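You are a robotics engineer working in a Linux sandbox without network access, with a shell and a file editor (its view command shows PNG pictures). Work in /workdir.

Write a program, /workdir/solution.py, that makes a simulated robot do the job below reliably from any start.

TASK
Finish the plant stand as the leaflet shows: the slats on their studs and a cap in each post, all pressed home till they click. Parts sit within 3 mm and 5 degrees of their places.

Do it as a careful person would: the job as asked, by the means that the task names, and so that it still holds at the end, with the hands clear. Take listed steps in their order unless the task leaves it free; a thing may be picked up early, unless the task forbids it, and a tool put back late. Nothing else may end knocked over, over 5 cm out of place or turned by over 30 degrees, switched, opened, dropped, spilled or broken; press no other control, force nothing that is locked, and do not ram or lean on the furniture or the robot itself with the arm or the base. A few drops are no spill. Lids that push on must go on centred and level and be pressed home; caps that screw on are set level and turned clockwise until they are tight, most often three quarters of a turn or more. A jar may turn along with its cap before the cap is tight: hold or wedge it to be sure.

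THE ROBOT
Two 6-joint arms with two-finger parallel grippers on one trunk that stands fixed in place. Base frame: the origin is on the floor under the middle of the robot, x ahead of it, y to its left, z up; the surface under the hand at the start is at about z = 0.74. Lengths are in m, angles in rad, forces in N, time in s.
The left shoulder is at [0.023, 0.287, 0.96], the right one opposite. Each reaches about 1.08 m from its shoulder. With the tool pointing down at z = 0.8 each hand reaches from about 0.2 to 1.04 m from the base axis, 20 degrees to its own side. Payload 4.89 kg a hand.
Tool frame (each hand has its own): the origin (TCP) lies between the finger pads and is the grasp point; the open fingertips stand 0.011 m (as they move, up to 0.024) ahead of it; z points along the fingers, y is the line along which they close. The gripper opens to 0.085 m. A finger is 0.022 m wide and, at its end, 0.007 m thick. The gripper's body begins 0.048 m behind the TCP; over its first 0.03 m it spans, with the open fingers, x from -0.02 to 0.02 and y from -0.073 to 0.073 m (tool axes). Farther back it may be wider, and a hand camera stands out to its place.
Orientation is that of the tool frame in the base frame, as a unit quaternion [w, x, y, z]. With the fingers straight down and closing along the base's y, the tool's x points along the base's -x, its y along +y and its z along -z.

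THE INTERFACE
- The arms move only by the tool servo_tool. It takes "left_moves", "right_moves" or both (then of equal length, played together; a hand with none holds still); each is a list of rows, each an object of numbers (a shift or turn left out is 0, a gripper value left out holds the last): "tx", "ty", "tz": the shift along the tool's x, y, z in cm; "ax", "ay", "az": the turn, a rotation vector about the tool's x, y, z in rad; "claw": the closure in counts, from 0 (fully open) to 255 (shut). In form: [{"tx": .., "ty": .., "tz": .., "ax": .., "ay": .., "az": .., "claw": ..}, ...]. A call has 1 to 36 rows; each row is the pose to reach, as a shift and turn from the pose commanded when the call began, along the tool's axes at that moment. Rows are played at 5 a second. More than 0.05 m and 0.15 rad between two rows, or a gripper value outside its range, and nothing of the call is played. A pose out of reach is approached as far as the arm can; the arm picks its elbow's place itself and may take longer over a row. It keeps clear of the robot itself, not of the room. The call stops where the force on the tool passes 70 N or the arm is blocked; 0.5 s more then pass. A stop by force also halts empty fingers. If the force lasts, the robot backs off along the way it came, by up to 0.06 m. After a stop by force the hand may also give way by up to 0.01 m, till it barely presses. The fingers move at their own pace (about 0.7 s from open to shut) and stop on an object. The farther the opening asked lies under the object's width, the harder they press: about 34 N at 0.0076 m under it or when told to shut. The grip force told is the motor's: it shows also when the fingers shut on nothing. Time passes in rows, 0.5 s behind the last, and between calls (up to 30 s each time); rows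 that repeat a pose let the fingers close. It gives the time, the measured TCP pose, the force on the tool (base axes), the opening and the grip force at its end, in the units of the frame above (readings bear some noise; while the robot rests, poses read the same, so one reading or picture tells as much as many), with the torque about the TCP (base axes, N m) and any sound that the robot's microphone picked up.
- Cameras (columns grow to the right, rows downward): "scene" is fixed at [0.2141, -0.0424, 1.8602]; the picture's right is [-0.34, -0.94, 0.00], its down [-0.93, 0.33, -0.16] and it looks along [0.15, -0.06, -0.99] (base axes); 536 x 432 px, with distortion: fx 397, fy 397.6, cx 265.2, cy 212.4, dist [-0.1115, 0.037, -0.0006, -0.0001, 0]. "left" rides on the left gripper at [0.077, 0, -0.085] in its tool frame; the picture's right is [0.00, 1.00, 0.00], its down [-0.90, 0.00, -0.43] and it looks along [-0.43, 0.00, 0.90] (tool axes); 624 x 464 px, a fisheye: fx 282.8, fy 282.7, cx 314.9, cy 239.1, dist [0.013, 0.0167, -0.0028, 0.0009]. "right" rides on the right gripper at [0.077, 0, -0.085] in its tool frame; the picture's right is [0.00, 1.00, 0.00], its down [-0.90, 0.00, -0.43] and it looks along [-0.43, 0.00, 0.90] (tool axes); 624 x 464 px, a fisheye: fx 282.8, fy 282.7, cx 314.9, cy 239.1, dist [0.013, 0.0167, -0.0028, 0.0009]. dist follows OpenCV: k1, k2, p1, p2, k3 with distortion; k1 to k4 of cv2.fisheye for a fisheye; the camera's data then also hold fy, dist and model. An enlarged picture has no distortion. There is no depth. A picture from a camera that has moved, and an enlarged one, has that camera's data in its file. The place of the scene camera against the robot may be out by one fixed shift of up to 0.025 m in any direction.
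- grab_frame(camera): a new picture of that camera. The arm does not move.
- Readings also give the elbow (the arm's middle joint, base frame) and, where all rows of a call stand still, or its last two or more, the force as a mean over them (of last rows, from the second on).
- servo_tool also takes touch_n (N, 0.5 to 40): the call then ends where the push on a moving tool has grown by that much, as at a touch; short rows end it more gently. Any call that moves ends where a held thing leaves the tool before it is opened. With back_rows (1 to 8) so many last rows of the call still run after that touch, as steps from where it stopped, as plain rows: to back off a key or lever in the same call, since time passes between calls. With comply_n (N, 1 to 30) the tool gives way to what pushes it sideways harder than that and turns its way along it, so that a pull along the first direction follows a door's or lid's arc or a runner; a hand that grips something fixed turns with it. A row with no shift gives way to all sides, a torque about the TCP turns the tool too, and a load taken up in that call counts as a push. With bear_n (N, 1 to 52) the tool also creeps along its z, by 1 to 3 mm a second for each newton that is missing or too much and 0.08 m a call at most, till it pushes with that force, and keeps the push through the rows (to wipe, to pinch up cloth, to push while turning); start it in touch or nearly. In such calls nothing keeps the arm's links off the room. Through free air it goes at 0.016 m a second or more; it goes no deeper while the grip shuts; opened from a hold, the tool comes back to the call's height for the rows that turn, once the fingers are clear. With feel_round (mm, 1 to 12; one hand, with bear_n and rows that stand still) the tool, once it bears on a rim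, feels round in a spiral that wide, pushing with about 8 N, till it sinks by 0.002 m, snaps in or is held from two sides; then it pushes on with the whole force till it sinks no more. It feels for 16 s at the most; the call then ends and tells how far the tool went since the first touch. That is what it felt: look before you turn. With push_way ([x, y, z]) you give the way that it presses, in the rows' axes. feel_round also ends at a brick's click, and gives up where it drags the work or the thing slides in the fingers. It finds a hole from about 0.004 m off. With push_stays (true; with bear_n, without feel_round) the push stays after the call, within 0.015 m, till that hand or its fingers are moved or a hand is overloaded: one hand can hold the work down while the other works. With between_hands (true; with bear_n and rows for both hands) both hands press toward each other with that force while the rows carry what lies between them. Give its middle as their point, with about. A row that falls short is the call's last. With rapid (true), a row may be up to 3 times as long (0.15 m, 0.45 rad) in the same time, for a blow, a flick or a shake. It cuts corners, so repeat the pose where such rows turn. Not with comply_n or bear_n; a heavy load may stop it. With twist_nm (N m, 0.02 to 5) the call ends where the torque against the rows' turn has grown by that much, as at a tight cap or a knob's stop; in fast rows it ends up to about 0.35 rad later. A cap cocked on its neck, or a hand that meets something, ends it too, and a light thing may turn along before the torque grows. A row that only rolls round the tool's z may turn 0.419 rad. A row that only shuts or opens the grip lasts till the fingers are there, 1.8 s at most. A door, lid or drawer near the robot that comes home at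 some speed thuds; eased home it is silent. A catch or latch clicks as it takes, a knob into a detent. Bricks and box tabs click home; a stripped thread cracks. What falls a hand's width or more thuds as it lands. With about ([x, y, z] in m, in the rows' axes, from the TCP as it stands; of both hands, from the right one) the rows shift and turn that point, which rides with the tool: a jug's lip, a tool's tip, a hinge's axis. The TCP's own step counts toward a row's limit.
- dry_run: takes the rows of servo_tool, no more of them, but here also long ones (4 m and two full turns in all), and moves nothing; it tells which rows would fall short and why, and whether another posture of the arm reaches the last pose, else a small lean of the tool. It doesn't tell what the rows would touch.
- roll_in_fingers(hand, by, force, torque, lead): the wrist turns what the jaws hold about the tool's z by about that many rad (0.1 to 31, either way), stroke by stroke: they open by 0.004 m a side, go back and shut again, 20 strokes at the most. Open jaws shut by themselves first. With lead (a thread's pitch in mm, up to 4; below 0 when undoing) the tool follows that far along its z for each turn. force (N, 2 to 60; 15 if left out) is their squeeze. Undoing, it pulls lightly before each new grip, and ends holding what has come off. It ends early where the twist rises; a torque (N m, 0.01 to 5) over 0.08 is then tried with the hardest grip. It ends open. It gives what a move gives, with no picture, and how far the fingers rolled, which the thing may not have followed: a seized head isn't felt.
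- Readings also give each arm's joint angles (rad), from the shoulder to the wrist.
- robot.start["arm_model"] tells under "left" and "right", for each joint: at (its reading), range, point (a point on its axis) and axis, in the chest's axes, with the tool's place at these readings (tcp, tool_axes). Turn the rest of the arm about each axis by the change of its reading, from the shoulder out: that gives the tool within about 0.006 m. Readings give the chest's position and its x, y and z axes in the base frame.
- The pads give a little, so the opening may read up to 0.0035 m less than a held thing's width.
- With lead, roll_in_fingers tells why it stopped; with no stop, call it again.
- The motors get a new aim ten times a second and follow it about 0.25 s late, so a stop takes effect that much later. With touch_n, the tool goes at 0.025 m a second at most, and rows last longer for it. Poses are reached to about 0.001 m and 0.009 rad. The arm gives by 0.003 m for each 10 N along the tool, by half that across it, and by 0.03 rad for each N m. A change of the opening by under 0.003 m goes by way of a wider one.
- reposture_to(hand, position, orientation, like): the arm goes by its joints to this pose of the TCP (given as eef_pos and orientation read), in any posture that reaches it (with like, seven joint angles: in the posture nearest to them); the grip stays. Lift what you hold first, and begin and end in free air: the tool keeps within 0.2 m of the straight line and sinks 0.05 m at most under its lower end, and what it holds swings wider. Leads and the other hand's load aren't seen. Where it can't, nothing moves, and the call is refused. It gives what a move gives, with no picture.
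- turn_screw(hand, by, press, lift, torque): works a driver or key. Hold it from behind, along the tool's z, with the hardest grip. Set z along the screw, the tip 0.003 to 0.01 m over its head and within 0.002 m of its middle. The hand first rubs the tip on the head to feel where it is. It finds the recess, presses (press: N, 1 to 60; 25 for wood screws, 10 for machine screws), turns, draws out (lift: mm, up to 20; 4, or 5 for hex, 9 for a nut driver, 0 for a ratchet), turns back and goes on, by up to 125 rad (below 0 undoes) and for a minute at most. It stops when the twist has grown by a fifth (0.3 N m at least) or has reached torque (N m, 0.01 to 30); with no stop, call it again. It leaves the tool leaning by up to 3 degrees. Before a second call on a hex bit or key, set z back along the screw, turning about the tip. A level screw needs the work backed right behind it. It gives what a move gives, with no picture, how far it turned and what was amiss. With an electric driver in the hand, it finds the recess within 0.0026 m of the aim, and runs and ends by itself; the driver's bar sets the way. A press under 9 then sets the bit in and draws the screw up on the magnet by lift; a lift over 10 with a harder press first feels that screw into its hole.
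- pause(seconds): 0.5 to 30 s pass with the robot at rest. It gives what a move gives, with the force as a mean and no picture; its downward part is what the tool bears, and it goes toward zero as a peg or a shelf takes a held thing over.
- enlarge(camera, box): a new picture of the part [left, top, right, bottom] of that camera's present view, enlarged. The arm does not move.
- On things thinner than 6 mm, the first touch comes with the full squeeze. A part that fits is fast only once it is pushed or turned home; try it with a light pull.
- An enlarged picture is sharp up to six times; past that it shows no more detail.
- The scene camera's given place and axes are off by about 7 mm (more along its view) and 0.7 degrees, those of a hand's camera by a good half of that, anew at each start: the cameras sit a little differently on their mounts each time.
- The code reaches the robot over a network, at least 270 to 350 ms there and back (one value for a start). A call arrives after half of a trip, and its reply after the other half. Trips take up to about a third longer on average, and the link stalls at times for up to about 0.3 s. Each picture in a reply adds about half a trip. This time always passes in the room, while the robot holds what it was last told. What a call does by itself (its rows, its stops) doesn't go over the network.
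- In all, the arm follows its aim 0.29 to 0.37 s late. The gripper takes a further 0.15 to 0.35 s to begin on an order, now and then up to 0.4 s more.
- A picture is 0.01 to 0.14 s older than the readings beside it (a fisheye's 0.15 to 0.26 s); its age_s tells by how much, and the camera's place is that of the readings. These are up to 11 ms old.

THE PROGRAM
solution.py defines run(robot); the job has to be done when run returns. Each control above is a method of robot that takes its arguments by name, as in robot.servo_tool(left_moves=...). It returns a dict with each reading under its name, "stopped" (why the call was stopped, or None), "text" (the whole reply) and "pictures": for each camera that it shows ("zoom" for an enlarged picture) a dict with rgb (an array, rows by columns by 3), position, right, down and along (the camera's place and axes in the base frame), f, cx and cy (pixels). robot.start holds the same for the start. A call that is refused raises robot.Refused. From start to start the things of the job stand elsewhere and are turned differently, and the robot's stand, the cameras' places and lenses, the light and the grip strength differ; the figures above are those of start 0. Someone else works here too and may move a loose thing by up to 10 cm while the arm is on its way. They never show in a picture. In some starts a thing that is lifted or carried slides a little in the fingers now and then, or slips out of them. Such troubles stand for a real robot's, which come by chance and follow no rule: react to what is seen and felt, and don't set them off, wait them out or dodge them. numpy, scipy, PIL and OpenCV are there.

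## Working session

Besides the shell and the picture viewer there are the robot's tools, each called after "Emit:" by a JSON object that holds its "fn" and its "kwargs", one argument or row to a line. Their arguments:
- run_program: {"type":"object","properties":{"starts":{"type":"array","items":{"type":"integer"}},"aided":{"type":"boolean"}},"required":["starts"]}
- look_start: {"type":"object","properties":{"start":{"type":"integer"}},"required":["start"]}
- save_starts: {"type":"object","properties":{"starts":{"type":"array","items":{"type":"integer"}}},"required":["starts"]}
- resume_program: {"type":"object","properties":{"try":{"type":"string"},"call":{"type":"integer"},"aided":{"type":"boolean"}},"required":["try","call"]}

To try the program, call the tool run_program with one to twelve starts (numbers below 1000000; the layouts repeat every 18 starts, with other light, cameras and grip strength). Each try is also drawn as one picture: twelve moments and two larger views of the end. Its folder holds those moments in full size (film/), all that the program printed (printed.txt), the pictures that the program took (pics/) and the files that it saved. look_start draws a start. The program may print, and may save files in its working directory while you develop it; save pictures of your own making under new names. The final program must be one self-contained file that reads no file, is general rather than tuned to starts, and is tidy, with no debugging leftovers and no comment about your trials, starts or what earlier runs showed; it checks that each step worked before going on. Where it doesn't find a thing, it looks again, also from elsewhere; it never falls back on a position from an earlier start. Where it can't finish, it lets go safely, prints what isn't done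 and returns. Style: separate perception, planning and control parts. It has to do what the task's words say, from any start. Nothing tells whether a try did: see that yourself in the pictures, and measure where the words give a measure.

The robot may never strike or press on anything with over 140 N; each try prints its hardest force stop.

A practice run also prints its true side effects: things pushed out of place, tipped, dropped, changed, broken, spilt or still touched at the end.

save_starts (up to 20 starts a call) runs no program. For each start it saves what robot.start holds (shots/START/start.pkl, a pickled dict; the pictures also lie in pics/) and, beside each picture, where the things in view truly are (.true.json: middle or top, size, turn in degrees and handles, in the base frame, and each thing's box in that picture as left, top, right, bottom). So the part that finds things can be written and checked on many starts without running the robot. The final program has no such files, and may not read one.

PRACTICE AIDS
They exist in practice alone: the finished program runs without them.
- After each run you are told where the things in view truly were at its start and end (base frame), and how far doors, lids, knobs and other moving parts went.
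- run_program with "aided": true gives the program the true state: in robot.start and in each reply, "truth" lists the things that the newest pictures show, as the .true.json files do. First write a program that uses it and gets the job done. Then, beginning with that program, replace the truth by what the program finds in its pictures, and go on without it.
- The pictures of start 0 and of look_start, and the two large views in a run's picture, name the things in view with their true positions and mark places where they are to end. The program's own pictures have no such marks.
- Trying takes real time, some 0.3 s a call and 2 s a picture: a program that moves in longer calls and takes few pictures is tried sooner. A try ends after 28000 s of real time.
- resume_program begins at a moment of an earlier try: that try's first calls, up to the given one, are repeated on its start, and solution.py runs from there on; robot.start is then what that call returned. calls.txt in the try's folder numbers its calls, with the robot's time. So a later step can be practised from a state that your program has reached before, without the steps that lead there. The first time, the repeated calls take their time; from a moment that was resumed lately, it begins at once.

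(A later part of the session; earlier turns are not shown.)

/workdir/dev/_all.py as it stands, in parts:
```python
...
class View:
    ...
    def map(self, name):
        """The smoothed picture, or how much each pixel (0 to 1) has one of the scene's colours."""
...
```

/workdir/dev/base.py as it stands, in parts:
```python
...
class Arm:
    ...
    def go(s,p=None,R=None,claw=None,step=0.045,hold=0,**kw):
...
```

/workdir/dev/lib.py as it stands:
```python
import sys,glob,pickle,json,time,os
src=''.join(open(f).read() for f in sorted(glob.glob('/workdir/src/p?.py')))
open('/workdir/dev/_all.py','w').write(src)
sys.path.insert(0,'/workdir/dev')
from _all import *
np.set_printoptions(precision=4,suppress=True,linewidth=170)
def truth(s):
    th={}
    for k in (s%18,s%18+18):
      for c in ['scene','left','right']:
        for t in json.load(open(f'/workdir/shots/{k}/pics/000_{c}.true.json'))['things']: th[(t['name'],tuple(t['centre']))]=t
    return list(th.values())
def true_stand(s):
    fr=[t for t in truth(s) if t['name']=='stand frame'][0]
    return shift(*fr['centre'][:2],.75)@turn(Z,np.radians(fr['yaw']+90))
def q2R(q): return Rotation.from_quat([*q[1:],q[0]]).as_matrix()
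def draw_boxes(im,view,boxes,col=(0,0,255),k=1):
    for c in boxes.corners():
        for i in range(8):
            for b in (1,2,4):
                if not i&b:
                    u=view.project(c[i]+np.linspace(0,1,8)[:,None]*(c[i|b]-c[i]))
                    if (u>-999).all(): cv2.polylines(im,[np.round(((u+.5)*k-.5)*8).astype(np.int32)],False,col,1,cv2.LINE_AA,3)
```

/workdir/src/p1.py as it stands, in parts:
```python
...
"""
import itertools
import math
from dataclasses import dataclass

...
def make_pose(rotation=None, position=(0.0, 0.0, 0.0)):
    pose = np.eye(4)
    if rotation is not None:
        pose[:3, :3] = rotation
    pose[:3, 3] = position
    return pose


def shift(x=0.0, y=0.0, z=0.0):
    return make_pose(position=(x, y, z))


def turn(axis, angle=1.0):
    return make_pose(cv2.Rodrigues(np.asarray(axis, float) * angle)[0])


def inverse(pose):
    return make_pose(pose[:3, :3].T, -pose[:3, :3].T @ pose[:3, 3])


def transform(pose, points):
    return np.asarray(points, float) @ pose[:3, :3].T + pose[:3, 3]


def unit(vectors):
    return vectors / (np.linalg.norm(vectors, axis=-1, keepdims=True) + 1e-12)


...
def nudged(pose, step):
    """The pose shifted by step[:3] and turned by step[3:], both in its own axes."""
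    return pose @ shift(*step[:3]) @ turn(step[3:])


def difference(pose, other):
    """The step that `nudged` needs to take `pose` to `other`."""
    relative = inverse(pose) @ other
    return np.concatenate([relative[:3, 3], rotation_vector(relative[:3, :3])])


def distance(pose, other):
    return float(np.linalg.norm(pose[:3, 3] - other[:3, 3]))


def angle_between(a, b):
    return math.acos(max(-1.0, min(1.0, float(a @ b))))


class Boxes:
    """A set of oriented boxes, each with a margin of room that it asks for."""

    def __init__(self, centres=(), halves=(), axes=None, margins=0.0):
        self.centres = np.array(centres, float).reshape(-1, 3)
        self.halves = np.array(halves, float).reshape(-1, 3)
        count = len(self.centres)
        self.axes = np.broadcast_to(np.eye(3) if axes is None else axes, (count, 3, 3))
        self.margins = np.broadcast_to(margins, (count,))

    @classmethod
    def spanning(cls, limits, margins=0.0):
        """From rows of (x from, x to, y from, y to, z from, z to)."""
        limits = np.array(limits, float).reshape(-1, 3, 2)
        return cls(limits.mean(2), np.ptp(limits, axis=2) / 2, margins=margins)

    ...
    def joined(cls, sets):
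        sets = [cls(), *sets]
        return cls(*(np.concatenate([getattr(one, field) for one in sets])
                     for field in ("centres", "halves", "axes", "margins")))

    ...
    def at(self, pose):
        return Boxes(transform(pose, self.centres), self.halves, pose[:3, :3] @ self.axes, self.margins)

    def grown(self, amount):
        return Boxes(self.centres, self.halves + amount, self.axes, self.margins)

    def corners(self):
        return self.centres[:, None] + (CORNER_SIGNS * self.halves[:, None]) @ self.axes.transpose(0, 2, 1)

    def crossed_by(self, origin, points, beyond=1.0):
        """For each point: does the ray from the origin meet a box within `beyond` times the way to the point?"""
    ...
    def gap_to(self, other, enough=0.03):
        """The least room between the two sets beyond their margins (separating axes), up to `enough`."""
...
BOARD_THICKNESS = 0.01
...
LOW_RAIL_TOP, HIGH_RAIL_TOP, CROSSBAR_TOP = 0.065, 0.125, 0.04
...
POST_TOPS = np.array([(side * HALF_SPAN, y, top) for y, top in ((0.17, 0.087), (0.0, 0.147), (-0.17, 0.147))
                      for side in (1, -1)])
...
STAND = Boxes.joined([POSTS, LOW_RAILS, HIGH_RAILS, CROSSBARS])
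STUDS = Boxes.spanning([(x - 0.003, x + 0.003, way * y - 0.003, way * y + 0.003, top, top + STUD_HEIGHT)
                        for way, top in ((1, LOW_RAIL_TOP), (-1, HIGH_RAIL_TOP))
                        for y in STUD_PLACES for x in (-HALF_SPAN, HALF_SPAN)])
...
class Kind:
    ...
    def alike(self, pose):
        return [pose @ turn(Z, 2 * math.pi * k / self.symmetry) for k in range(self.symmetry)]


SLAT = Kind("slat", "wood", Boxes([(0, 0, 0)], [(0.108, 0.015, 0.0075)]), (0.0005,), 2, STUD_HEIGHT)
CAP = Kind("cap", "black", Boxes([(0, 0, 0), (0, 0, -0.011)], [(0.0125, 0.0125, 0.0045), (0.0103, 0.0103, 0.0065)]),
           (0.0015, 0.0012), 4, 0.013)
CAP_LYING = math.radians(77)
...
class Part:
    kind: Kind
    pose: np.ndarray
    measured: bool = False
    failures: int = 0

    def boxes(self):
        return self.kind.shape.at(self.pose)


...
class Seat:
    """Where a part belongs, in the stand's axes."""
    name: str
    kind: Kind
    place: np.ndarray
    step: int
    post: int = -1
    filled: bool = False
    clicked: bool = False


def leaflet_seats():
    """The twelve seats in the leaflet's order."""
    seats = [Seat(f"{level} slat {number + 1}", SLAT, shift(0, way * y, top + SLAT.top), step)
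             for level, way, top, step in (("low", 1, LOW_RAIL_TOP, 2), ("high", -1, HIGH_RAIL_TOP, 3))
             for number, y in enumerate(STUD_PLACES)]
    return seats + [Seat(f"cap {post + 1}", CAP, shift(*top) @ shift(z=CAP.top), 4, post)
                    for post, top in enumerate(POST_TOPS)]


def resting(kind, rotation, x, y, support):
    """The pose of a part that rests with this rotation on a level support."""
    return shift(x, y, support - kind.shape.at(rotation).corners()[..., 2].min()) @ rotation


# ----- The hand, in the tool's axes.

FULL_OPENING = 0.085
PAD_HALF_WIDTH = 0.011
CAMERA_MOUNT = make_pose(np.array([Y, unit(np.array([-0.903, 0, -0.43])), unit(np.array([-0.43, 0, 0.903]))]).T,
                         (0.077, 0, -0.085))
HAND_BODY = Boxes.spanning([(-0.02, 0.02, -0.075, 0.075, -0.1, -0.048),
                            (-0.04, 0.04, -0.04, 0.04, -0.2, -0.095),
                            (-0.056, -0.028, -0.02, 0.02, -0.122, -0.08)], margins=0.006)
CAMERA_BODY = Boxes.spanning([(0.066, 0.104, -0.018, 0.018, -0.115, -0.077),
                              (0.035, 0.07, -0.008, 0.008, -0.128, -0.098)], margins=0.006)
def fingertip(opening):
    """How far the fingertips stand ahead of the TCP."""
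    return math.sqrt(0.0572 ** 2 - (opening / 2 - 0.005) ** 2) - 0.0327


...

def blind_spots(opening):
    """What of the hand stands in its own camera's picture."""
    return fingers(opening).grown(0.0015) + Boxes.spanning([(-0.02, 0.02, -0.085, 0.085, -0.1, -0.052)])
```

```bash
cd /workdir; python3 - <<'E'
s=open('src/p1.py').read()
s=s.replace('''import itertools
import math
''','''import functools
import itertools
import math
''')
s=s.replace('''def angle_between(a, b):
    return math.acos(max(-1.0, min(1.0, float(a @ b))))
''','''def angle_between(a, b):
    return math.acos(max(-1.0, min(1.0, float(a @ b))))


def turn_between(pose, other):
    return float(np.linalg.norm(difference(pose, other)[3:]))


def straight(start, goal, longest, widest):
    """Evenly spaced poses after `start` up to `goal`, at most so far and so many radians apart."""
    step = difference(start, goal)
    count = max(1, math.ceil(np.linalg.norm(step[:3]) / longest), math.ceil(np.linalg.norm(step[3:]) / widest))
    return [nudged(start, step * (index + 1) / count) for index in range(count)]
''')
s=s.replace('''    def grown(self, amount):
        return Boxes(self.centres, self.halves + amount, self.axes, self.margins)
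''','''    def grown(self, amount):
        return Boxes(self.centres, self.halves + amount, self.axes, self.margins)

    def asking(self, margins):
        return Boxes(self.centres, self.halves, self.axes, margins)
''')
s=s.replace('''    pose: np.ndarray
    measured: bool = False
    failures: int = 0
''','''    pose: np.ndarray
    failures: int = 0
''')
s=s.replace('''    place: np.ndarray
    step: int
    post: int = -1
''','''    place: np.ndarray
    post: int = -1
''')
s=s.replace('''top + SLAT.top), step)
             for level, way, top, step in (("low", 1, LOW_RAIL_TOP, 2), ("high", -1, HIGH_RAIL_TOP, 3))''','''top + SLAT.top))
             for level, way, top in (("low", 1, LOW_RAIL_TOP), ("high", -1, HIGH_RAIL_TOP))''')
s=s.replace("shift(z=CAP.top), 4, post)","shift(z=CAP.top), post)")
s=s.replace('''# ----- The hand, in the tool's axes.
''','''# ----- The work place, in the axes of the parts board's top.

BOARD = Boxes.spanning([(-0.165, 0.165, -0.41, 0.41, -BOARD_THICKNESS, 0)])
BENCH = Boxes.spanning([(-1, 1, -1.5, 1.5, -0.5, -BOARD_THICKNESS)])
LEAFLET_AND_WALL = Boxes.spanning([(0.17 + 0.025 * k, 1, -0.4, 0.4, -0.1, 0.04 + 0.047 * k) for k in range(6)]
                                  + [(0.42, 1, -1.5, 1.5, -0.1, 1.5)])
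CLUTTER_HEIGHT = 0.06
TRUNK = Boxes.spanning([(-0.2, 0.16, -0.58, 0.58, 0.5, 0.8), (-0.1, 0.05, -0.05, 0.05, 0.8, 2)], margins=0.004)


class Scene:
    """What is known of the stand, its seats and the loose parts."""

    def __init__(self, stand):
        self.stand = self.board = stand
        self.seats, self.parts = leaflet_seats(), []

    def supports(self):
        return self.board[2, 3], self.board[2, 3] - BOARD_THICKNESS

    def open_posts(self):
        return [seat.post for seat in self.seats if seat.kind is CAP and not seat.filled]

    def assembly(self, without=None):
        mounted = [seat.kind.shape.at(seat.place).asking(0.001) for seat in self.seats
                   if seat.filled and seat is not without]
        return Boxes.joined([STAND, *mounted]).at(self.stand)

    def loose(self, without=None):
        return Boxes.joined([part.boxes() for part in self.parts if part is not without]).asking(0.002)

    def obstacles(self, without=None):
        """All that a hand must miss. Past the outermost parts, at both ends of the board, other things may lie."""
        along = transform(inverse(self.board), self.loose().corners())[..., 1]
        low, high = min(-0.5, along.min(initial=0) - 0.03), max(0.5, along.max(initial=0) + 0.03)
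        clutter = Boxes.spanning([(-0.25, 1, near, far, -0.1, CLUTTER_HEIGHT) for near, far in ((-2, low), (high, 2))])
        room = (BOARD.grown((0.003, 0.003, 0)) + BENCH).asking(0.001) + LEAFLET_AND_WALL + clutter
        return Boxes.joined([room.at(self.board), TRUNK, self.assembly(), STUDS.at(self.stand), self.loose(without)])


# ----- The hand, in the tool's axes.
''')
s=s.replace('''def blind_spots(opening):''','''def hand_shape(*openings):
    return Boxes.joined([HAND_BODY, CAMERA_BODY, *map(fingers, openings)])


def blind_spots(opening):''')
open('src/p1.py','w').write(s)
E
cat > src/p3.py <<'E'


# =====================================================================================================
# Planning
# =====================================================================================================

FINGERS_DOWN = turn(Y, math.pi)
SIGHT_LINE = unit(np.array([-0.24, 0.0, 1.0]))
APPROACH = 0.05
ENTRY_GAP = 0.004
RELEASE = 0.005


def backed(pose, by):
    return pose @ shift(z=-by)


def lean(pose):
    return angle_between(pose[:3, 2], -Z)


@functools.cache
def attitudes():
    """Tool orientations to choose from: every yaw, upright or leaning to any side."""
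    leans = [np.eye(4)] + [turn((math.cos(way), math.sin(way), 0), amount)
                           for amount in (0.22, 0.45, 0.7) for way in np.radians(np.arange(0, 360, 45))]
    return [leaning @ turn(Z, yaw) @ FINGERS_DOWN for leaning in leans for yaw in np.radians(np.arange(0, 360, 30))]


# ----- The arm


def rods(*links):
    """Boxes around links, each given as (start, end, radius)."""
    starts, ends, radii = (np.array(field) for field in zip(*links))
    along = unit(ends - starts)
    side = unit(np.cross(along, Z + 0.001 * X))
    halves = np.stack([np.linalg.norm(ends - starts, axis=1) / 2, 0.9 * radii, 0.9 * radii], 1)
    return Boxes((starts + ends) / 2, halves, np.stack([along, side, np.cross(along, side)], 2), margins=0.005)


@dataclass
class Posture:
    roll: float       # the last joint's angle
    strain: float     # 0 at ease, 1 at the limit for plans; what lies beyond is kept for corrections
    joints: tuple     # shoulder, elbow, first wrist joint, wrist centre
    axes: tuple       # toward the upper arm's side, along the middle wrist joint, along the tool

    def links(self):
        """Base, shoulder, upper arm, elbow, forearm and the three links of the wrist."""
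        (shoulder, elbow, bend, wrist), (side, middle, tool) = self.joints, self.axes
        return rods((shoulder - 0.16 * Z, shoulder + 0.07 * Z, 0.068), (shoulder, shoulder + 0.2 * side, 0.06),
                    (shoulder + 0.138 * side, elbow + 0.138 * side, 0.05),
                    (elbow - 0.05 * side, elbow + 0.2 * side, 0.06), (elbow, bend, 0.042),
                    (bend - 0.05 * side, bend + 0.134 * side, 0.04), (wrist - 0.16 * middle, wrist, 0.04),
                    (wrist - 0.06 * tool, wrist + 0.1 * tool, 0.04))


class Arm:
    """An arm's kinematics in its elbow-up posture, with the lengths taken from the robot's own model."""

    def __init__(self, model, chest):
        points, axes = transform(chest, model["point"]), np.array(model["axis"]) @ chest[:3, :3].T
        wrist = points[5] + axes[5] * ((points[6] - points[5]) @ axes[5])
        self.shoulder, self.offset = points[0], (wrist - points[0]) @ axes[1]
        self.upper, self.fore, self.drop = (np.linalg.norm(np.cross(end - start, axes[1])) for start, end in
                                            ((points[1], points[3]), (points[3], points[4]), (points[4], wrist)))
        self.tool = np.linalg.norm(transform(chest, model["tcp"]) - wrist)
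        self.parking = self.pose_at(np.array([0.5, math.copysign(0.48, self.shoulder[1]), 1.2]), -Z, 0.0)

    def _wrist(self, position, axis):
        """The wrist centre, the normal of the arm's plane and the axis of the middle wrist joint."""
        wrist = position - self.tool * axis
        x, y, _ = wrist - self.shoulder
        heading = math.atan2(y, x) - math.asin(self.offset / max(math.hypot(x, y), abs(self.offset)))
        cos, sin = math.cos(heading), math.sin(heading)
        middle = np.array([-axis[2] * cos, -axis[2] * sin, axis[0] * cos + axis[1] * sin])
        return wrist, np.array([-sin, cos, 0.0]), middle / math.sqrt(middle @ middle)

    def pose_at(self, position, axis, roll):
        middle = self._wrist(position, axis)[2]
        return make_pose(np.array([-middle, np.cross(middle, axis), axis]).T, position) @ turn(Z, roll)

    def roll(self, pose):
        middle = self._wrist(pose[:3, 3], pose[:3, 2])[2]
        return math.atan2(middle @ pose[:3, 1], -middle @ pose[:3, 0])

    def posture(self, pose):
        """How the arm stands with the tool at this pose; None where it cannot."""
        wrist, normal, middle = self._wrist(pose[:3, 3], pose[:3, 2])
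        ahead, roll = np.array([normal[1], -normal[0], 0.0]), self.roll(pose)
        bend = wrist - self.drop * middle - self.offset * normal
        out, up = (bend - self.shoulder) @ ahead, bend[2] - self.shoulder[2]
        fold = math.acos(max(-1, min(1, (out ** 2 + up ** 2 - self.upper ** 2 - self.fore ** 2)
                                     / (2 * self.upper * self.fore))))
        if not 0.2 < fold < 2.75 or abs(roll) > 3.0 or out < 0.03:
            return None
        rise = math.atan2(up, out) + math.atan2(self.fore * math.sin(fold), self.upper + self.fore * math.cos(fold))
        elbow = self.shoulder + self.upper * (math.cos(rise) * ahead + math.sin(rise) * Z)
        strain = max(0.0, (0.95 - fold) / 0.5, (fold - 2.2) / 0.4, (abs(roll) - 2.0) / 0.85, (0.2 - out) / 0.12)
        return Posture(roll, strain, (self.shoulder, elbow, bend, wrist),
                       (math.copysign(1, self.offset) * normal, middle, pose[:3, 2]))

    def shape(self, pose):
        posture = self.posture(pose)
        return hand_shape(FULL_OPENING).at(pose) + (posture.links() if posture else Boxes())


# ----- Grasps


@dataclass(eq=False)
class Grasp:
    tool: np.ndarray     # the tool's pose in the part's axes
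    width: float
    cost: float


@functools.cache
def grasps_of(kind):
    """Every way to hold the part between two opposite faces, cheaper the more of the pads bears on them."""
    if kind is SLAT:
        holds, slides = [(1, SLAT.shape), (2, SLAT.shape)], (0.0, 0.03, -0.03)
    else:
        end_to_end = Boxes.spanning([(-0.01, 0.01, -0.01, 0.01, -CAP.top - CAP.engagement, CAP.top)])
        holds, slides = [(0, CAP.shape[:1]), (1, CAP.shape[:1]), (2, end_to_end)], (0.0,)
    pad = np.mgrid[-0.0105:0.011:0.001, 0:1, -0.0195:0:0.001].reshape(3, -1).T
    grasps = []
    for (index, held), way, angle in itertools.product(holds, (1, -1), np.radians(np.arange(0, 360, 6))):
        closing, first, width = way * np.eye(3)[index], np.eye(3)[index - 2], 2 * held.halves[0, index]
        attitude = make_pose(np.array([first, closing, np.cross(first, closing)]).T, held.centres[0]) @ turn(Y, angle)
        if kind is SLAT and abs(attitude[0, 2]) > 0.6:
            continue
        for slide, depth in itertools.product(slides, np.array([4.5, 3, 1.5, 0, -2, -3.5, -5, -7, -9]) / 1000):
            tips = shift(x=slide) @ attitude @ shift(z=depth)
            square_millimetres = (np.abs(transform(tips, pad) - held.centres) <= held.halves).all(1).sum()
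            if square_millimetres >= 40:
                cost = max(0.0, 1 - square_millimetres / 270) + 15 * abs(slide)
                grasps.append(Grasp(backed(tips, fingertip(width)), width, cost))
    return grasps


@dataclass(eq=False)
class Transfer:
    """One hand's way to take a part to a goal, which is its seat or else a free place on the board."""
    side: str
    part: Part
    grasp: Grasp
    opening: float
    goal: np.ndarray
    seat: Seat | None
    cost: float


def entry_and_overhead(kind, goal, grip, stand):
    """The tool poses just before the part enters its seat, and from where the camera sees both apart."""
    entry = shift(z=kind.engagement + ENTRY_GAP) @ goal
    short = stand[2, 3] + POST_TOPS[:, 2].max() + 0.015 - kind.shape.at(entry).corners()[..., 2].min()
    return entry @ grip, backed(entry @ grip, max(0.045, short / math.cos(lean(entry @ grip))))


class Planner:
    """Plans for one arm among given obstacles."""

    def __init__(self, side, arm, scene, obstacles):
        self.side, self.arm, self.scene, self.obstacles = side, arm, scene, obstacles
        self._openings = {}

    def gap(self, pose, gear, strain=math.inf):
        """The least room around the arm and the `gear` on its tool; -1 where the arm cannot go."""
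        posture = self.arm.posture(pose)
        if posture is None or posture.strain > strain:
            return -1.0
        hand, links = gear.at(pose), posture.links()
        gap = (hand + links[3:]).gap_to(self.obstacles)
        return gap if gap < -0.02 else min(gap, hand.gap_to(links[:6]), links[5:].gap_to(links[:3]))

    def allows(self, poses, gear, room=0.0):
        return all(self.gap(pose, gear, strain=1) >= room for pose in poses)

    # ----- Routes

    def _leg(self, start, goal):
        """Poses along a straight line on which the last joint turns evenly, so that it stays within its range."""
        rolls = [self.arm.roll(start), self.arm.roll(goal)]
        sweep = abs(rolls[1] - rolls[0]) + angle_between(start[:3, 2], goal[:3, 2])
        count = max(1, math.ceil(distance(start, goal) / 0.03), math.ceil(sweep / 0.12))
        blends = [(share, start + share * (goal - start)) for share in np.arange(1, count) / count]
        return [self.arm.pose_at(blend[:3, 3], unit(blend[:3, 2]), np.interp(share, (0, 1), rolls))
                for share, blend in blends] + [goal, goal]

    def _raised(self, pose, height, inward):
        toward_shoulder = unit((self.arm.shoulder - pose[:3, 3]) * (1, 1, 0))
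        return shift(*max(0.0, height - pose[2, 3]) * (Z + inward * toward_shoulder)) @ pose

    def route(self, start, goal, gear, room=0.014):
        """Poses from start to goal that keep `room` free, or near the ends as much as these have; None if none."""
        ends = [(end, self.gap(end, gear)) for end in (start, goal)]
        if ends[1][1] < -0.01:
            return None

        def clear(pose):
            needed = min([room] + [gap - 0.001 + 0.1 * distance(pose, end) for end, gap in ends])
            return self.gap(pose, gear) >= needed

        hub = self.arm.pose_at(np.array([0.5, self.arm.shoulder[1] / 3, 1.05]), -Z,
                               (self.arm.roll(start) + self.arm.roll(goal)) / 2)
        for through, inward, height in itertools.product(([], [hub]), (0, 0.4, 1), (0, 0.86, 0.9, 0.95, 1.0, 1.07)):
            corners = [start, self._raised(start, height, inward), *through, self._raised(goal, height, inward), goal]
            path = [pose for before, after in itertools.pairwise(corners) if not np.allclose(before, after)
                    for pose in self._leg(before, after)]
            if all(map(clear, path[::4])) and all(map(clear, path)):
                return path or [goal]
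        return None

    # ----- Places to look and to press from

    def viewpoints(self, target, reach, gear, now, earlier=(), vary_roll=False):
        """A few (cost, tool pose) that show the target from about `reach` away and unlike the earlier views."""
        options = []
        for attitude, stretch in itertools.product(attitudes(), (1.0, 1.3, 1.7)):
            sight = attitude[:3, :3] @ SIGHT_LINE
            pose = shift(*target - stretch * reach * sight - (attitude @ CAMERA_MOUNT)[:3, 3]) @ attitude
            posture = self.arm.posture(pose)
            if posture is None or posture.strain > 1 or pose[2, 3] > 1.2:
                continue
            cost = (abs(angle_between(sight, -Z) - 0.35) + 0.4 * lean(pose) + 2 * (stretch - 1)
                    + 0.3 * posture.strain + 0.08 * abs(posture.roll - self.arm.roll(now)))
            for view in earlier:
                cost += 2 * math.exp(-(angle_between(sight, unit(target - view.origin)) / 0.4) ** 2)
                cost += vary_roll * math.exp(-angle_between(pose[:3, 1], view.pose[:3, 0]) ** 2)
            options.append((cost, pose))
        around = target + 0.018 * np.array([Z, X, Y, -X, -Y])
        screens = self.scene.assembly()
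        screens = screens[[screens[index:index + 1].gap_to(Boxes([target], [(0.02,) * 3])) > 0
                           for index in range(len(screens))]]
        free = (option for option in sorted(options, key=lambda option: option[0])
                if self.allows([option[1]], gear, room=0.025))
        return [(cost + 3 * screens.crossed_by((pose @ CAMERA_MOUNT)[:3, 3], around).mean(), pose)
                for cost, pose in itertools.islice(free, 25)]

    def pressing(self, point, now):
        """The tool pose at which the shut fingertips rest on a point from above; None if there is none."""
        options = []
        for attitude in [make_pose(now[:3, :3]), *attitudes()]:
            lowest = np.clip(-attitude[2, :2] / 0.1, -1, 1) * (PAD_HALF_WIDTH, 0.007)
            pose = shift(*point) @ attitude @ shift(-lowest[0], -lowest[1], -fingertip(0))
            options.append((3 * lean(pose) + turn_between(pose, now), pose))
        return next((pose for _, pose in sorted(options, key=lambda option: option[0])
                     if self.allows([shift(z=0.004) @ pose, shift(z=0.02) @ pose], hand_shape(0))), None)

    # ----- Transfers

    def _opening(self, part, grasp):
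        """The widest useful opening with which the hand gets to this grasp; None if it cannot."""
        if (part, grasp) not in self._openings:
            tool, found = part.pose @ grasp.tool, None
            for opening in grasp.width + np.array([0.007, 0.014, 0.022]):
                if not self.allows([backed(tool, by) for by in (0, APPROACH / 2, APPROACH)],
                                   hand_shape(grasp.width, opening)):
                    break
                found = opening
            self._openings[part, grasp] = found if self.arm.posture(shift(z=0.02) @ tool) else None
        return self._openings[part, grasp]

    def can_deliver(self, kind, goal, grip, width, seated, strain=1):
        tool = goal @ grip
        way_in = entry_and_overhead(kind, goal, grip, self.scene.stand) if seated else [backed(tool, APPROACH)]
        gear = hand_shape(width, width + RELEASE)
        return all(self.gap(pose, gear, strain) >= 0 for pose in (tool, *way_in))

    def transfer(self, part, goals, seat=None):
        """The cheapest way to take the part to one of the goals, which differ only in yaw; None if there is none."""
        grasps = grasps_of(part.kind)
        tools = np.array([grasp.tool for grasp in grasps])
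        taking, giving = (np.arccos(np.clip(-(pose @ tools)[:, 2, 2], -1, 1)) for pose in (part.pose, goals[0]))
        costs = np.array([grasp.cost for grasp in grasps]) + 0.5 * (taking + giving) + taking ** 2 + giving ** 2
        if seat:
            costs += 2 * giving + 1.5 * np.maximum(0, -(goals[0] @ tools)[:, 2, 0])
        costs[np.maximum(taking, giving) > (0.65 if seat else 1.05)] = math.inf
        best = None
        for index in np.argsort(costs):
            if costs[index] >= (best.cost if best else math.inf):
                break
            grasp = grasps[index]
            before = self.arm.posture(part.pose @ grasp.tool)
            for goal in goals if before and before.strain <= 1 else ():
                after = self.arm.posture(goal @ grasp.tool)
                if after is None or after.strain > 1:
                    continue
                cost = costs[index] + 0.2 * (before.strain + after.strain) + 0.05 * abs(after.roll - before.roll)
                opening = None if best and cost >= best.cost else self._opening(part, grasp)
                if opening and self.can_deliver(part.kind, goal, grasp.tool, grasp.width, bool(seat)):
                    cost += 40 * (grasp.width + 0.022 - opening) ** 2 / 0.015
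                    if best is None or cost < best.cost:
                        best = Transfer(self.side, part, grasp, opening, goal, seat, cost)
        return best


def free_places(scene, part, tilt, near):
    """Lists of poses, one list a place, in which the part can rest on the board with room around it."""
    others = scene.loose(without=part) + Boxes.spanning([(-0.11, 0.11, -0.185, 0.185, 0, 0.15)]).at(scene.stand)
    places = []
    for x, y in itertools.product(np.arange(-0.14, 0.11, 0.04), np.arange(-0.36, 0.37, 0.04)):
        poses = [resting(part.kind, turn(Z, k * math.pi / 2) @ tilt, x, y, 0) for k in range(4)]
        poses = [scene.board @ pose for pose in poses
                 if (np.abs(part.kind.shape.at(pose).corners()[..., :2]) < BOARD.halves[0, :2] - 0.004).all()]
        rooms = [part.kind.shape.at(pose).gap_to(others, enough=0.06) for pose in poses]
        if max(rooms, default=0) > 0.015:
            roomy = [pose for pose, room in zip(poses, rooms) if room > max(rooms) - 0.005]
            places.append((distance(roomy[0], near) - 8 * max(rooms), roomy))
    chosen = []
    for _, poses in sorted(places, key=lambda place: place[0]):
        if all(distance(poses[0], other[0]) > 0.1 for other in chosen):
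            chosen.append(poses)
    return chosen


def plan_transfer(planners, part, seat, direct=True):
    """Straight to the seat if one grasp serves both ends; else to a free place from which the next move is easier."""
    scene = planners[0].scene

    def cheapest(moved, goals, seated=None):
        plans = (planner.transfer(moved, goals, seated) for planner in planners)
        return min(filter(None, plans), key=lambda plan: plan.cost, default=None)

    home = scene.stand @ seat.place
    plan = cheapest(part, part.kind.alike(home), seat) if direct else None
    if plan:
        return plan
    for goals in free_places(scene, part, np.eye(4), home):
        plan = cheapest(part, goals)
        if plan and cheapest(Part(part.kind, plan.goal), part.kind.alike(home), seat):
            return plan
    for goals in free_places(scene, part, turn(Y, CAP_LYING), home) if part.kind is CAP else ():
        plan = cheapest(part, goals)
        if plan and distance(plan.goal, part.pose) > 0.03:
            return plan
    return None
E
cat >> dev/lib.py <<'E'
def true_part(t):
    if 'slat' in t['name']:
        return Part(SLAT,shift(*t['centre'])@turn(Z,np.radians(t['yaw']+90)))
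    return Part(CAP,shift(*t['centre'])@turn(Z,np.radians(t['yaw']))@turn(Y,np.radians(t['tilt']))@shift(z=.0065))
E
cat > dev/t5.py <<'E'
from lib import *
for s in [int(a) for a in sys.argv[1:]] or range(18):
    d=pickle.load(open(f'shots/{s}/start.pkl','rb'))
    chest=make_pose(np.array(d['chest axes']).T,d['chest position'])
    arms={h:Arm(d['arm_model'][h],chest) for h in('left','right')}
    sc=Scene(true_stand(s)); sc.board=sc.stand@shift(-.025)
    for t in truth(s):
        if ('slat' in t['name'] or 'cap' in t['name']):
            p=true_part(t)
            if 'cap' in t['name']: 
                z=0.75 if t['centre'][2]>.757 else .74
                p.pose=resting(CAP,make_pose(p.pose[:3,:3]),*p.pose[:2,3],z)
            else:
                if t['tilt']:
                    w=np.sign((inverse(sc.stand)@p.pose)[1,3]*(p.pose[:3,1]@sc.stand[:3,1])); p.pose=p.pose@turn(X,-w*np.radians(t['tilt']))
                else: p.pose[2,3]+=.0005
            if all(distance(p.pose,q.pose)>.01 for q in sc.parts): sc.parts.append(p)
    t0=time.time(); out=[]
    for seat in sc.seats:
        for tries in range(4):
            cands=sorted([p for p in sc.parts if p.kind is seat.kind],key=lambda p:distance(p.pose,sc.stand@seat.place)) if tries==0 else [part]
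            for part in cands:
                P=[Planner(h,arms[h],sc,sc.obstacles(part)+arms[o].shape(arms[o].parking)) for h,o in (('left','right'),('right','left'))]
                pl=plan_transfer(P,part,seat)
                if pl: break
                out.append('skip')
            if not pl: out.append('FAIL'); break
            Q=P[pl.side=='right']; a=part.pose@pl.grasp.tool; b=pl.goal@pl.grasp.tool
            r1=Q.route(Q.arm.parking,backed(a,APPROACH),hand_shape(pl.opening))
            end=entry_and_overhead(part.kind,pl.goal,pl.grasp.tool,sc.stand)[1] if pl.seat else backed(b,APPROACH)
            r2=Q.route(backed(shift(z=.015)@a,.03),end,hand_shape(pl.grasp.width)+part.kind.shape.at(inverse(pl.grasp.tool)))
            dep=(pl.grasp.tool@shift(z=fingertip(pl.grasp.width)))[:3,3]@pl.grasp.tool[:3,2]
            out.append('%s%s%d/%d,d%.0f,o%.0f%s'%('' if pl.seat else '*',pl.side[0],np.degrees(lean(a)),np.degrees(lean(b)),dep*1000,(pl.opening-pl.grasp.width)*1000,'' if r1 and r2 else ' NOROUTE%d%d'%(bool(r1),bool(r2))))
            if pl.seat:
                seat.filled=True; sc.parts.remove(part)
                Q=Planner(Q.side,Q.arm,sc,sc.obstacles()+arms['left' if Q.side=='right' else 'right'].shape(arms['left' if Q.side=='right' else 'right'].parking))
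                if Q.pressing((pl.goal@shift(z=part.kind.top))[:3,3],b) is None: out.append('NOPRESS')
                break
            part.pose=pl.goal
    print(s,'%.0fs'%(time.time()-t0),' '.join(out),flush=True)
E
python3 dev/t5.py
```

```text
0 4s l5/5,d4,o22 NOROUTE00 l5/5,d-4,o22 NOROUTE00 l0/0,d-2,o22 NOROUTE00 r0/0,d5,o22 NOROUTE00 r5/5,d-4,o22 NOROUTE00 r0/0,d-2,o22 NOROUTE00 l0/0,d5,o22 NOROUTE00 r6/6,d4,o22 NOROUTE00 l12/12,d4,o22 NOROUTE00 l17/17,d4,o22 NOROUTE00 r12/12,d4,o22 NOROUTE00 r12/11,d2,o22 NOROUTE00
1 3s l0/0,d2,o7 NOROUTE00 l0/0,d-2,o22 NOROUTE00 l0/0,d-2,o22 NOROUTE00 r0/0,d5,o22 NOROUTE00 r0/0,d-2,o22 NOROUTE00 r0/0,d-3,o14 NOROUTE00 l11/11,d-2,o14 NOROUTE00 l0/0,d5,o22 NOROUTE00 r23/23,d4,o22 NOROUTE00 r0/0,d5,o22 NOROUTE00 r12/12,d2,o22 NOROUTE00 l12/11,d4,o22 NOROUTE00
2 10s l0/0,d5,o22 NOROUTE00 l5/5,d-4,o22 NOROUTE00 l0/0,d-2,o22 NOROUTE00 r0/0,d5,o22 NOROUTE00 r0/0,d-2,o22 NOROUTE00 r0/0,d-2,o22 NOROUTE00 l0/0,d5,o22 NOROUTE00 r12/12,d4,o22 NOROUTE00 *r35/41,d-2,o22 NOROUTE00 l5/5,d4,o22 NOROUTE00 *l11/11,d4,o7 NOROUTE00 *r13/13,d3,o22 NOROUTE00 *r13/13,d3,o22 NOROUTE00 *r13/13,d3,o22 NOROUTE00 r12/12,d3,o22 NOROUTE00 *r13/13,d3,o22 NOROUTE00 *r13/13,d5,o22 NOROUTE00 *r35/41,d4,o22 NOROUTE10 r0/0,d5,o22 NOROUTE00
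3 4s l0/0,d5,o22 NOROUTE00 l0/0,d-2,o22 NOROUTE00 l10/0,d-5,o22 NOROUTE00 r5/5,d4,o22 NOROUTE00 r5/5,d-4,o22 NOROUTE00 r0/0,d-2,o22 NOROUTE00 l0/0,d2,o14 NOROUTE00 l0/0,d5,o22 NOROUTE00 *l29/48,d-3,o22 NOROUTE00 l0/0,d5,o22 NOROUTE00 r5/5,d4,o22 NOROUTE00 r0/0,d5,o22 NOROUTE00 *r41/36,d4,o22 NOROUTE00 r0/0,d5,o22 NOROUTE00
4 10s l5/5,d4,o22 NOROUTE00 skip l5/5,d-4,o22 NOROUTE00 l0/0,d-2,o22 NOROUTE00 skip r0/0,d5,o22 NOROUTE00 skip r5/5,d-4,o22 NOROUTE00 skip FAIL l0/0,d5,o22 NOROUTE00 r17/17,d4,o22 NOROUTE00 r12/12,d4,o22 NOROUTE00 r6/6,d4,o22 NOROUTE00 *r29/48,d-2,o22 NOROUTE00 r0/0,d5,o22 NOROUTE00 *r35/41,d-5,o22 NOROUTE00 r0/0,d5,o22 NOROUTE00
5 8s l5/5,d4,o22 NOROUTE00 l5/5,d-4,o22 NOROUTE00 l0/0,d-2,o22 NOROUTE00 r0/0,d5,o22 NOROUTE00 r5/5,d-4,o22 NOROUTE00 r0/0,d-5,o22 NOROUTE00 l0/0,d5,o22 NOROUTE00 r12/12,d4,o22 NOROUTE00 r12/12,d4,o22 NOROUTE00 *l35/41,d-4,o22 NOROUTE00 r5/5,d4,o22 NOROUTE00 *l19/19,d4,o22 NOROUTE00 *l13/13,d5,o22 NOROUTE00 *r41/36,d4,o22 NOROUTE00 r0/0,d5,o22 NOROUTE00 skip FAIL
6 6s l0/0,d4,o22 NOROUTE00 l12/12,d-4,o22 NOROUTE00 skip l0/0,d-2,o22 NOROUTE00 l0/0,d5,o22 NOROUTE00 skip skip FAIL skip skip FAIL l17/17,d0,o22 NOROUTE00 l0/0,d2,o22 NOROUTE00 r18/18,d0,o22 NOROUTE00 l0/0,d5,o22 NOROUTE00 r12/12,d2,o22 NOROUTE00 *l23/53,d4,o14 NOROUTE00 l0/0,d5,o22 NOROUTE00
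7 15s l0/0,d5,o22 NOROUTE00 l12/12,d-4,o22 NOROUTE00 l0/0,d-2,o22 NOROUTE00 r5/5,d4,o22 NOROUTE00 l5/5,d-4,o22 NOROUTE00 l12/12,d-4,o7 NOROUTE00 l35/35,d-2,o14 NOROUTE00 *r13/13,d5,o22 NOROUTE00 *r13/13,d5,o22 NOROUTE00 *l35/41,d4,o22 NOROUTE00 r12/12,d4,o22 NOROUTE00 r6/5,d4,o22 NOROUTE00 *l43/43,d-2,o22 NOROUTE01 *r17/17,d3,o22 NOROUTE00 *r13/13,d3,o22 NOROUTE00 *r13/13,d3,o22 NOROUTE00 *r13/13,d5,o22 NOROUTE00 *l13/13,d5,o22 NOROUTE00 *l13/13,d5,o22 NOROUTE00 *l13/13,d5,o22 NOROUTE00 *l14/14,d4,o22 NOROUTE01 *l14/14,d4,o22 NOROUTE00 *l14/14,d4,o22 NOROUTE00 *l14/14,d4,o22 NOROUTE00
8 4s l0/0,d5,o22 NOROUTE00 l5/5,d-4,o22 NOROUTE00 l0/0,d-5,o22 NOROUTE00 r0/0,d3,o22 NOROUTE00 r0/0,d-2,o22 NOROUTE00 r0/0,d-2,o22 NOROUTE00 *r29/48,d-5,o22 NOROUTE00 l0/0,d5,o22 NOROUTE00 l6/6,d4,o22 NOROUTE00 l5/5,d4,o22 NOROUTE00 r12/12,d4,o22 NOROUTE00 r0/0,d5,o22 NOROUTE00 r12/12,d4,o22 NOROUTE00
9 5s l5/5,d4,o22 NOROUTE00 l5/5,d-4,o22 NOROUTE00 l5/5,d-4,o22 NOROUTE00 r0/0,d5,o22 NOROUTE00 r0/0,d-2,o22 NOROUTE00 r0/0,d-2,o22 NOROUTE00 l0/0,d5,o22 NOROUTE00 *r17/59,d-2,o22 NOROUTE00 l6/6,d4,o22 NOROUTE00 *r59/59,d-5,o22 NOROUTE01 r0/0,d5,o22 NOROUTE00 r12/12,d4,o22 NOROUTE00 r0/0,d5,o22 NOROUTE00 r12/12,d4,o22 NOROUTE00
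10 8s l0/0,d5,o22 NOROUTE00 skip l5/5,d-4,o22 NOROUTE00 l0/0,d-2,o22 NOROUTE00 skip r0/0,d5,o22 NOROUTE00 skip r0/0,d-2,o22 NOROUTE00 skip FAIL r5/5,d3,o22 NOROUTE00 l5/5,d3,o22 NOROUTE00 r12/12,d5,o22 NOROUTE00 l6/6,d4,o22 NOROUTE00 r0/0,d5,o22 NOROUTE00 l12/12,d4,o22 NOROUTE00
11 4s l0/0,d4,o22 NOROUTE00 l12/12,d-4,o22 NOROUTE00 l12/12,d-10,o22 NOROUTE00 l0/0,d5,o22 NOROUTE00 l0/0,d-2,o22 NOROUTE00 skip FAIL r11/11,d2,o14 NOROUTE00 l0/0,d5,o22 NOROUTE00 l24/24,d0,o22 NOROUTE00 *r35/41,d1,o14 NOROUTE00 l5/5,d3,o22 NOROUTE00 *l35/41,d5,o22 NOROUTE00 r12/12,d2,o22 NOROUTE00 l30/30,d1,o22 NOROUTE00
12 4s l0/0,d5,o22 NOROUTE00 l12/12,d-4,o22 NOROUTE00 l0/0,d-2,o22 NOROUTE00 r5/5,d4,o22 NOROUTE00 skip l6/5,d-5,o14 NOROUTE00 skip FAIL l11/11,d-2,o7 NOROUTE00 r6/6,d4,o22 NOROUTE00 l0/0,d5,o22 NOROUTE00 l12/12,d4,o22 NOROUTE00 r24/24,d3,o22 NOROUTE00 l12/12,d4,o14 NOROUTE00
13 6s l0/0,d5,o22 NOROUTE00 l5/5,d-4,o22 NOROUTE00 l0/0,d-2,o22 NOROUTE00 r0/0,d5,o22 NOROUTE00 r0/0,d-2,o22 NOROUTE00 r10/0,d-3,o22 NOROUTE00 l6/5,d4,o22 NOROUTE00 l5/5,d4,o22 NOROUTE00 *l13/13,d5,o22 NOROUTE00 *r13/13,d5,o22 NOROUTE00 *r13/13,d5,o22 NOROUTE00 *r13/13,d5,o22 NOROUTE00 l5/5,d4,o22 NOROUTE00 *r13/13,d5,o22 NOROUTE00 *r46/30,d4,o22 NOROUTE00 r0/0,d5,o22 NOROUTE00 r11/11,d3,o22 NOROUTE00
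14 4s l0/0,d-2,o22 NOROUTE01 l0/0,d-2,o22 NOROUTE00 l0/0,d-2,o22 NOROUTE00 r5/5,d4,o22 NOROUTE00 r5/5,d-4,o22 NOROUTE00 r0/0,d-2,o22 NOROUTE00 l6/6,d4,o22 NOROUTE00 l17/17,d4,o22 NOROUTE00 l24/24,d4,o22 NOROUTE00 l6/6,d4,o22 NOROUTE00 r0/0,d5,o22 NOROUTE00 l12/12,d4,o22 NOROUTE00
15 3s l0/0,d5,o22 NOROUTE00 r24/23,d5,o22 NOROUTE00 l0/0,d-2,o22 NOROUTE00 r5/5,d1,o22 NOROUTE00 r5/5,d-7,o22 NOROUTE00 *l0/0,d-5,o22 NOROUTE00 l18/18,d-14,o22 NOROUTE10 l18/18,d4,o22 l0/0,d5,o22 NOROUTE00 l30/30,d4,o22 NOROUTE01 r0/0,d5,o22 NOROUTE00 r23/23,d2,o22 NOROUTE00 l12/12,d4,o22 NOROUTE00
16 14s l5/5,d4,o22 NOROUTE00 r5/5,d-4,o22 NOROUTE00 l0/0,d-2,o22 NOROUTE00 r5/5,d4,o22 NOROUTE00 r5/5,d-4,o22 NOROUTE00 r0/0,d-2,o22 NOROUTE00 l6/6,d4,o22 NOROUTE00 *r14/14,d-5,o22 NOROUTE00 *r13/13,d3,o22 NOROUTE00 *l17/59,d4,o22 NOROUTE10 l0/0,d5,o22 NOROUTE00 *l13/13,d5,o22 NOROUTE00 *r14/14,d4,o22 NOROUTE00 *r14/14,d4,o22 NOROUTE00 *r14/14,d4,o22 NOROUTE00 r30/30,d-4,o22 NOROUTE01 *r14/14,d4,o22 NOROUTE00 *r14/14,d4,o22 NOROUTE00 *r14/14,d4,o22 NOROUTE00 *r14/14,d4,o22 NOROUTE00 *l14/14,d4,o22 NOROUTE00 *l13/13,d5,o22 NOROUTE00 *r35/41,d4,o22 NOROUTE00 l5/5,d4,o22 NOROUTE00
17 7s l0/0,d5,o22 NOROUTE00 l0/0,d-2,o22 NOROUTE00 l0/0,d-2,o22 NOROUTE00 r5/5,d4,o22 NOROUTE00 r5/5,d-4,o22 NOROUTE00 r0/0,d-2,o22 NOROUTE00 *l29/48,d-2,o22 NOROUTE00 l0/0,d5,o22 NOROUTE00 r6/6,d4,o22 NOROUTE00 l12/12,d4,o22 NOROUTE00 *r32/32,d-2,o22 NOROUTE00 *r13/13,d3,o22 NOROUTE00 *r13/13,d3,o22 NOROUTE00 *r13/13,d3,o22 NOROUTE00 r0/0,d5,o22 NOROUTE00 r0/0,d5,o22 NOROUTE00
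```

```bash
cd /workdir; cat > dev/t6.py <<'E'
from lib import *
d=pickle.load(open(f'shots/0/start.pkl','rb'))
chest=make_pose(np.array(d['chest axes']).T,d['chest position'])
arms={h:Arm(d['arm_model'][h],chest) for h in('left','right')}
a=arms['left']; print(a.shoulder,a.offset,a.upper,a.fore,a.drop,a.tool)
for h in arms:
    T=make_pose(q2R(d[h+'_orientation']),d[h+'_eef_pos']); p=arms[h].posture(T); print(p.roll,p.joints,d[h+'_joint angles'],d[h+'_elbow'])
sc=Scene(true_stand(0)); sc.board=sc.stand@shift(-.025)
for roll in (0,1.5,3,-1.5):
  for ax in (-Z,unit(np.array([0,.7,-.7])),unit(np.array([0,-.7,-.7])),unit(np.array([.7,0,-.7])),unit(np.array([-.7,0,-.7]))):
    pose=a.pose_at(np.array([.5,.2,1.]),ax,roll*.98); po=a.posture(pose); L=po.links(); H=hand_shape(.085).at(pose)
    print(roll,ax,np.array([H.gap_to(L[i:i+1],.1) for i in range(6)])*1000,np.array([L[5:].gap_to(L[i:i+1],.1) for i in range(3)])*1000,(H+L[3:]).gap_to(sc.obstacles(),.1))
E
python3 dev/t6.py
```

```text
[0.0598 0.42   0.9598] -0.133955571432888 0.4250163078188979 0.39196484492774675 0.10005313823794733 0.242030039464457
-0.27293641183808104 (array([0.0598, 0.42  , 0.9598]), array([0.1092, 0.4063, 1.3817]), array([0.4802, 0.3032, 1.3086]), array([0.5408, 0.1474, 1.3086])) [0.271, 0.12, 0.0, 1.637, 1.759, 1.571, 0.272] [0.1085, 0.398, 1.3801]
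-0.2891086634994668 (array([ 0.0602, -0.42  ,  0.9598]), array([ 0.004 , -0.4033,  1.3807]), array([ 0.3797, -0.515 ,  1.3716]), array([ 0.5137, -0.4151,  1.3716])) [-0.29, -0.138, 0.0, 1.733, 1.595, 1.571, -0.29] [0.0032, -0.3976, 1.3794]
0 [-0. -0. -1.] [100.     100.     100.     100.      60.2337  13.0944] [100. 100. 100.] 0.1
0 [ 0.      0.7071 -0.7071] [100.     100.     100.     100.      36.846    1.0788] [100. 100. 100.] 0.1
0 [ 0.     -0.7071 -0.7071] [100.     100.     100.     100.     100.      12.7555] [100. 100. 100.] 0.1
0 [ 0.7071  0.     -0.7071] [100.     100.     100.     100.      43.2292  19.2286] [100. 100. 100.] 0.1
0 [-0.7071  0.     -0.7071] [100.     100.     100.     100.      53.9222  25.1611] [100. 100. 100.] 0.1
1.5 [-0. -0. -1.] [100.     100.     100.     100.      56.674    9.2724] [100. 100. 100.] 0.1
1.5 [ 0.      0.7071 -0.7071] [100.     100.     100.     100.      43.5405  -2.7432] [100. 100. 100.] 0.1
1.5 [ 0.     -0.7071 -0.7071] [100.    100.    100.    100.    100.     12.472] [100. 100. 100.] 0.1
1.5 [ 0.7071  0.     -0.7071] [100.     100.     100.     100.      48.9924  17.0634] [100. 100. 100.] 0.1
1.5 [-0.7071  0.     -0.7071] [100.     100.     100.     100.      58.1402  24.7521] [100. 100. 100.] 0.1
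3 [-0. -0. -1.] [100.     100.     100.     100.      66.2877   5.8952] [100. 100. 100.] 0.1
3 [ 0.      0.7071 -0.7071] [100.     100.     100.     100.      40.1635  -6.1203] [100. 100. 100.] 0.1
3 [ 0.     -0.7071 -0.7071] [100.     100.     100.     100.     100.      12.1105] [100. 100. 100.] 0.1
3 [ 0.7071  0.     -0.7071] [100.     100.     100.     100.      53.7619  15.2699] [100. 100. 100.] 0.1
3 [-0.7071  0.     -0.7071] [100.     100.     100.     100.      63.4377  22.0607] [100. 100. 100.] 0.06334980933541928
-1.5 [-0. -0. -1.] [100.     100.     100.     100.      68.748   12.7646] [100. 100. 100.] 0.1
-1.5 [ 0.      0.7071 -0.7071] [100.     100.     100.     100.      46.5508   3.2714] [100. 100. 100.] 0.1
-1.5 [ 0.     -0.7071 -0.7071] [100.     100.     100.     100.     100.      12.9709] [100. 100. 100.] 0.1
-1.5 [ 0.7071  0.     -0.7071] [100.     100.     100.     100.      39.4112  21.7435] [100. 100. 100.] 0.1
-1.5 [-0.7071  0.     -0.7071] [100.     100.     100.     100.      50.8575  25.0375] [100. 100. 100.] 0.1
```

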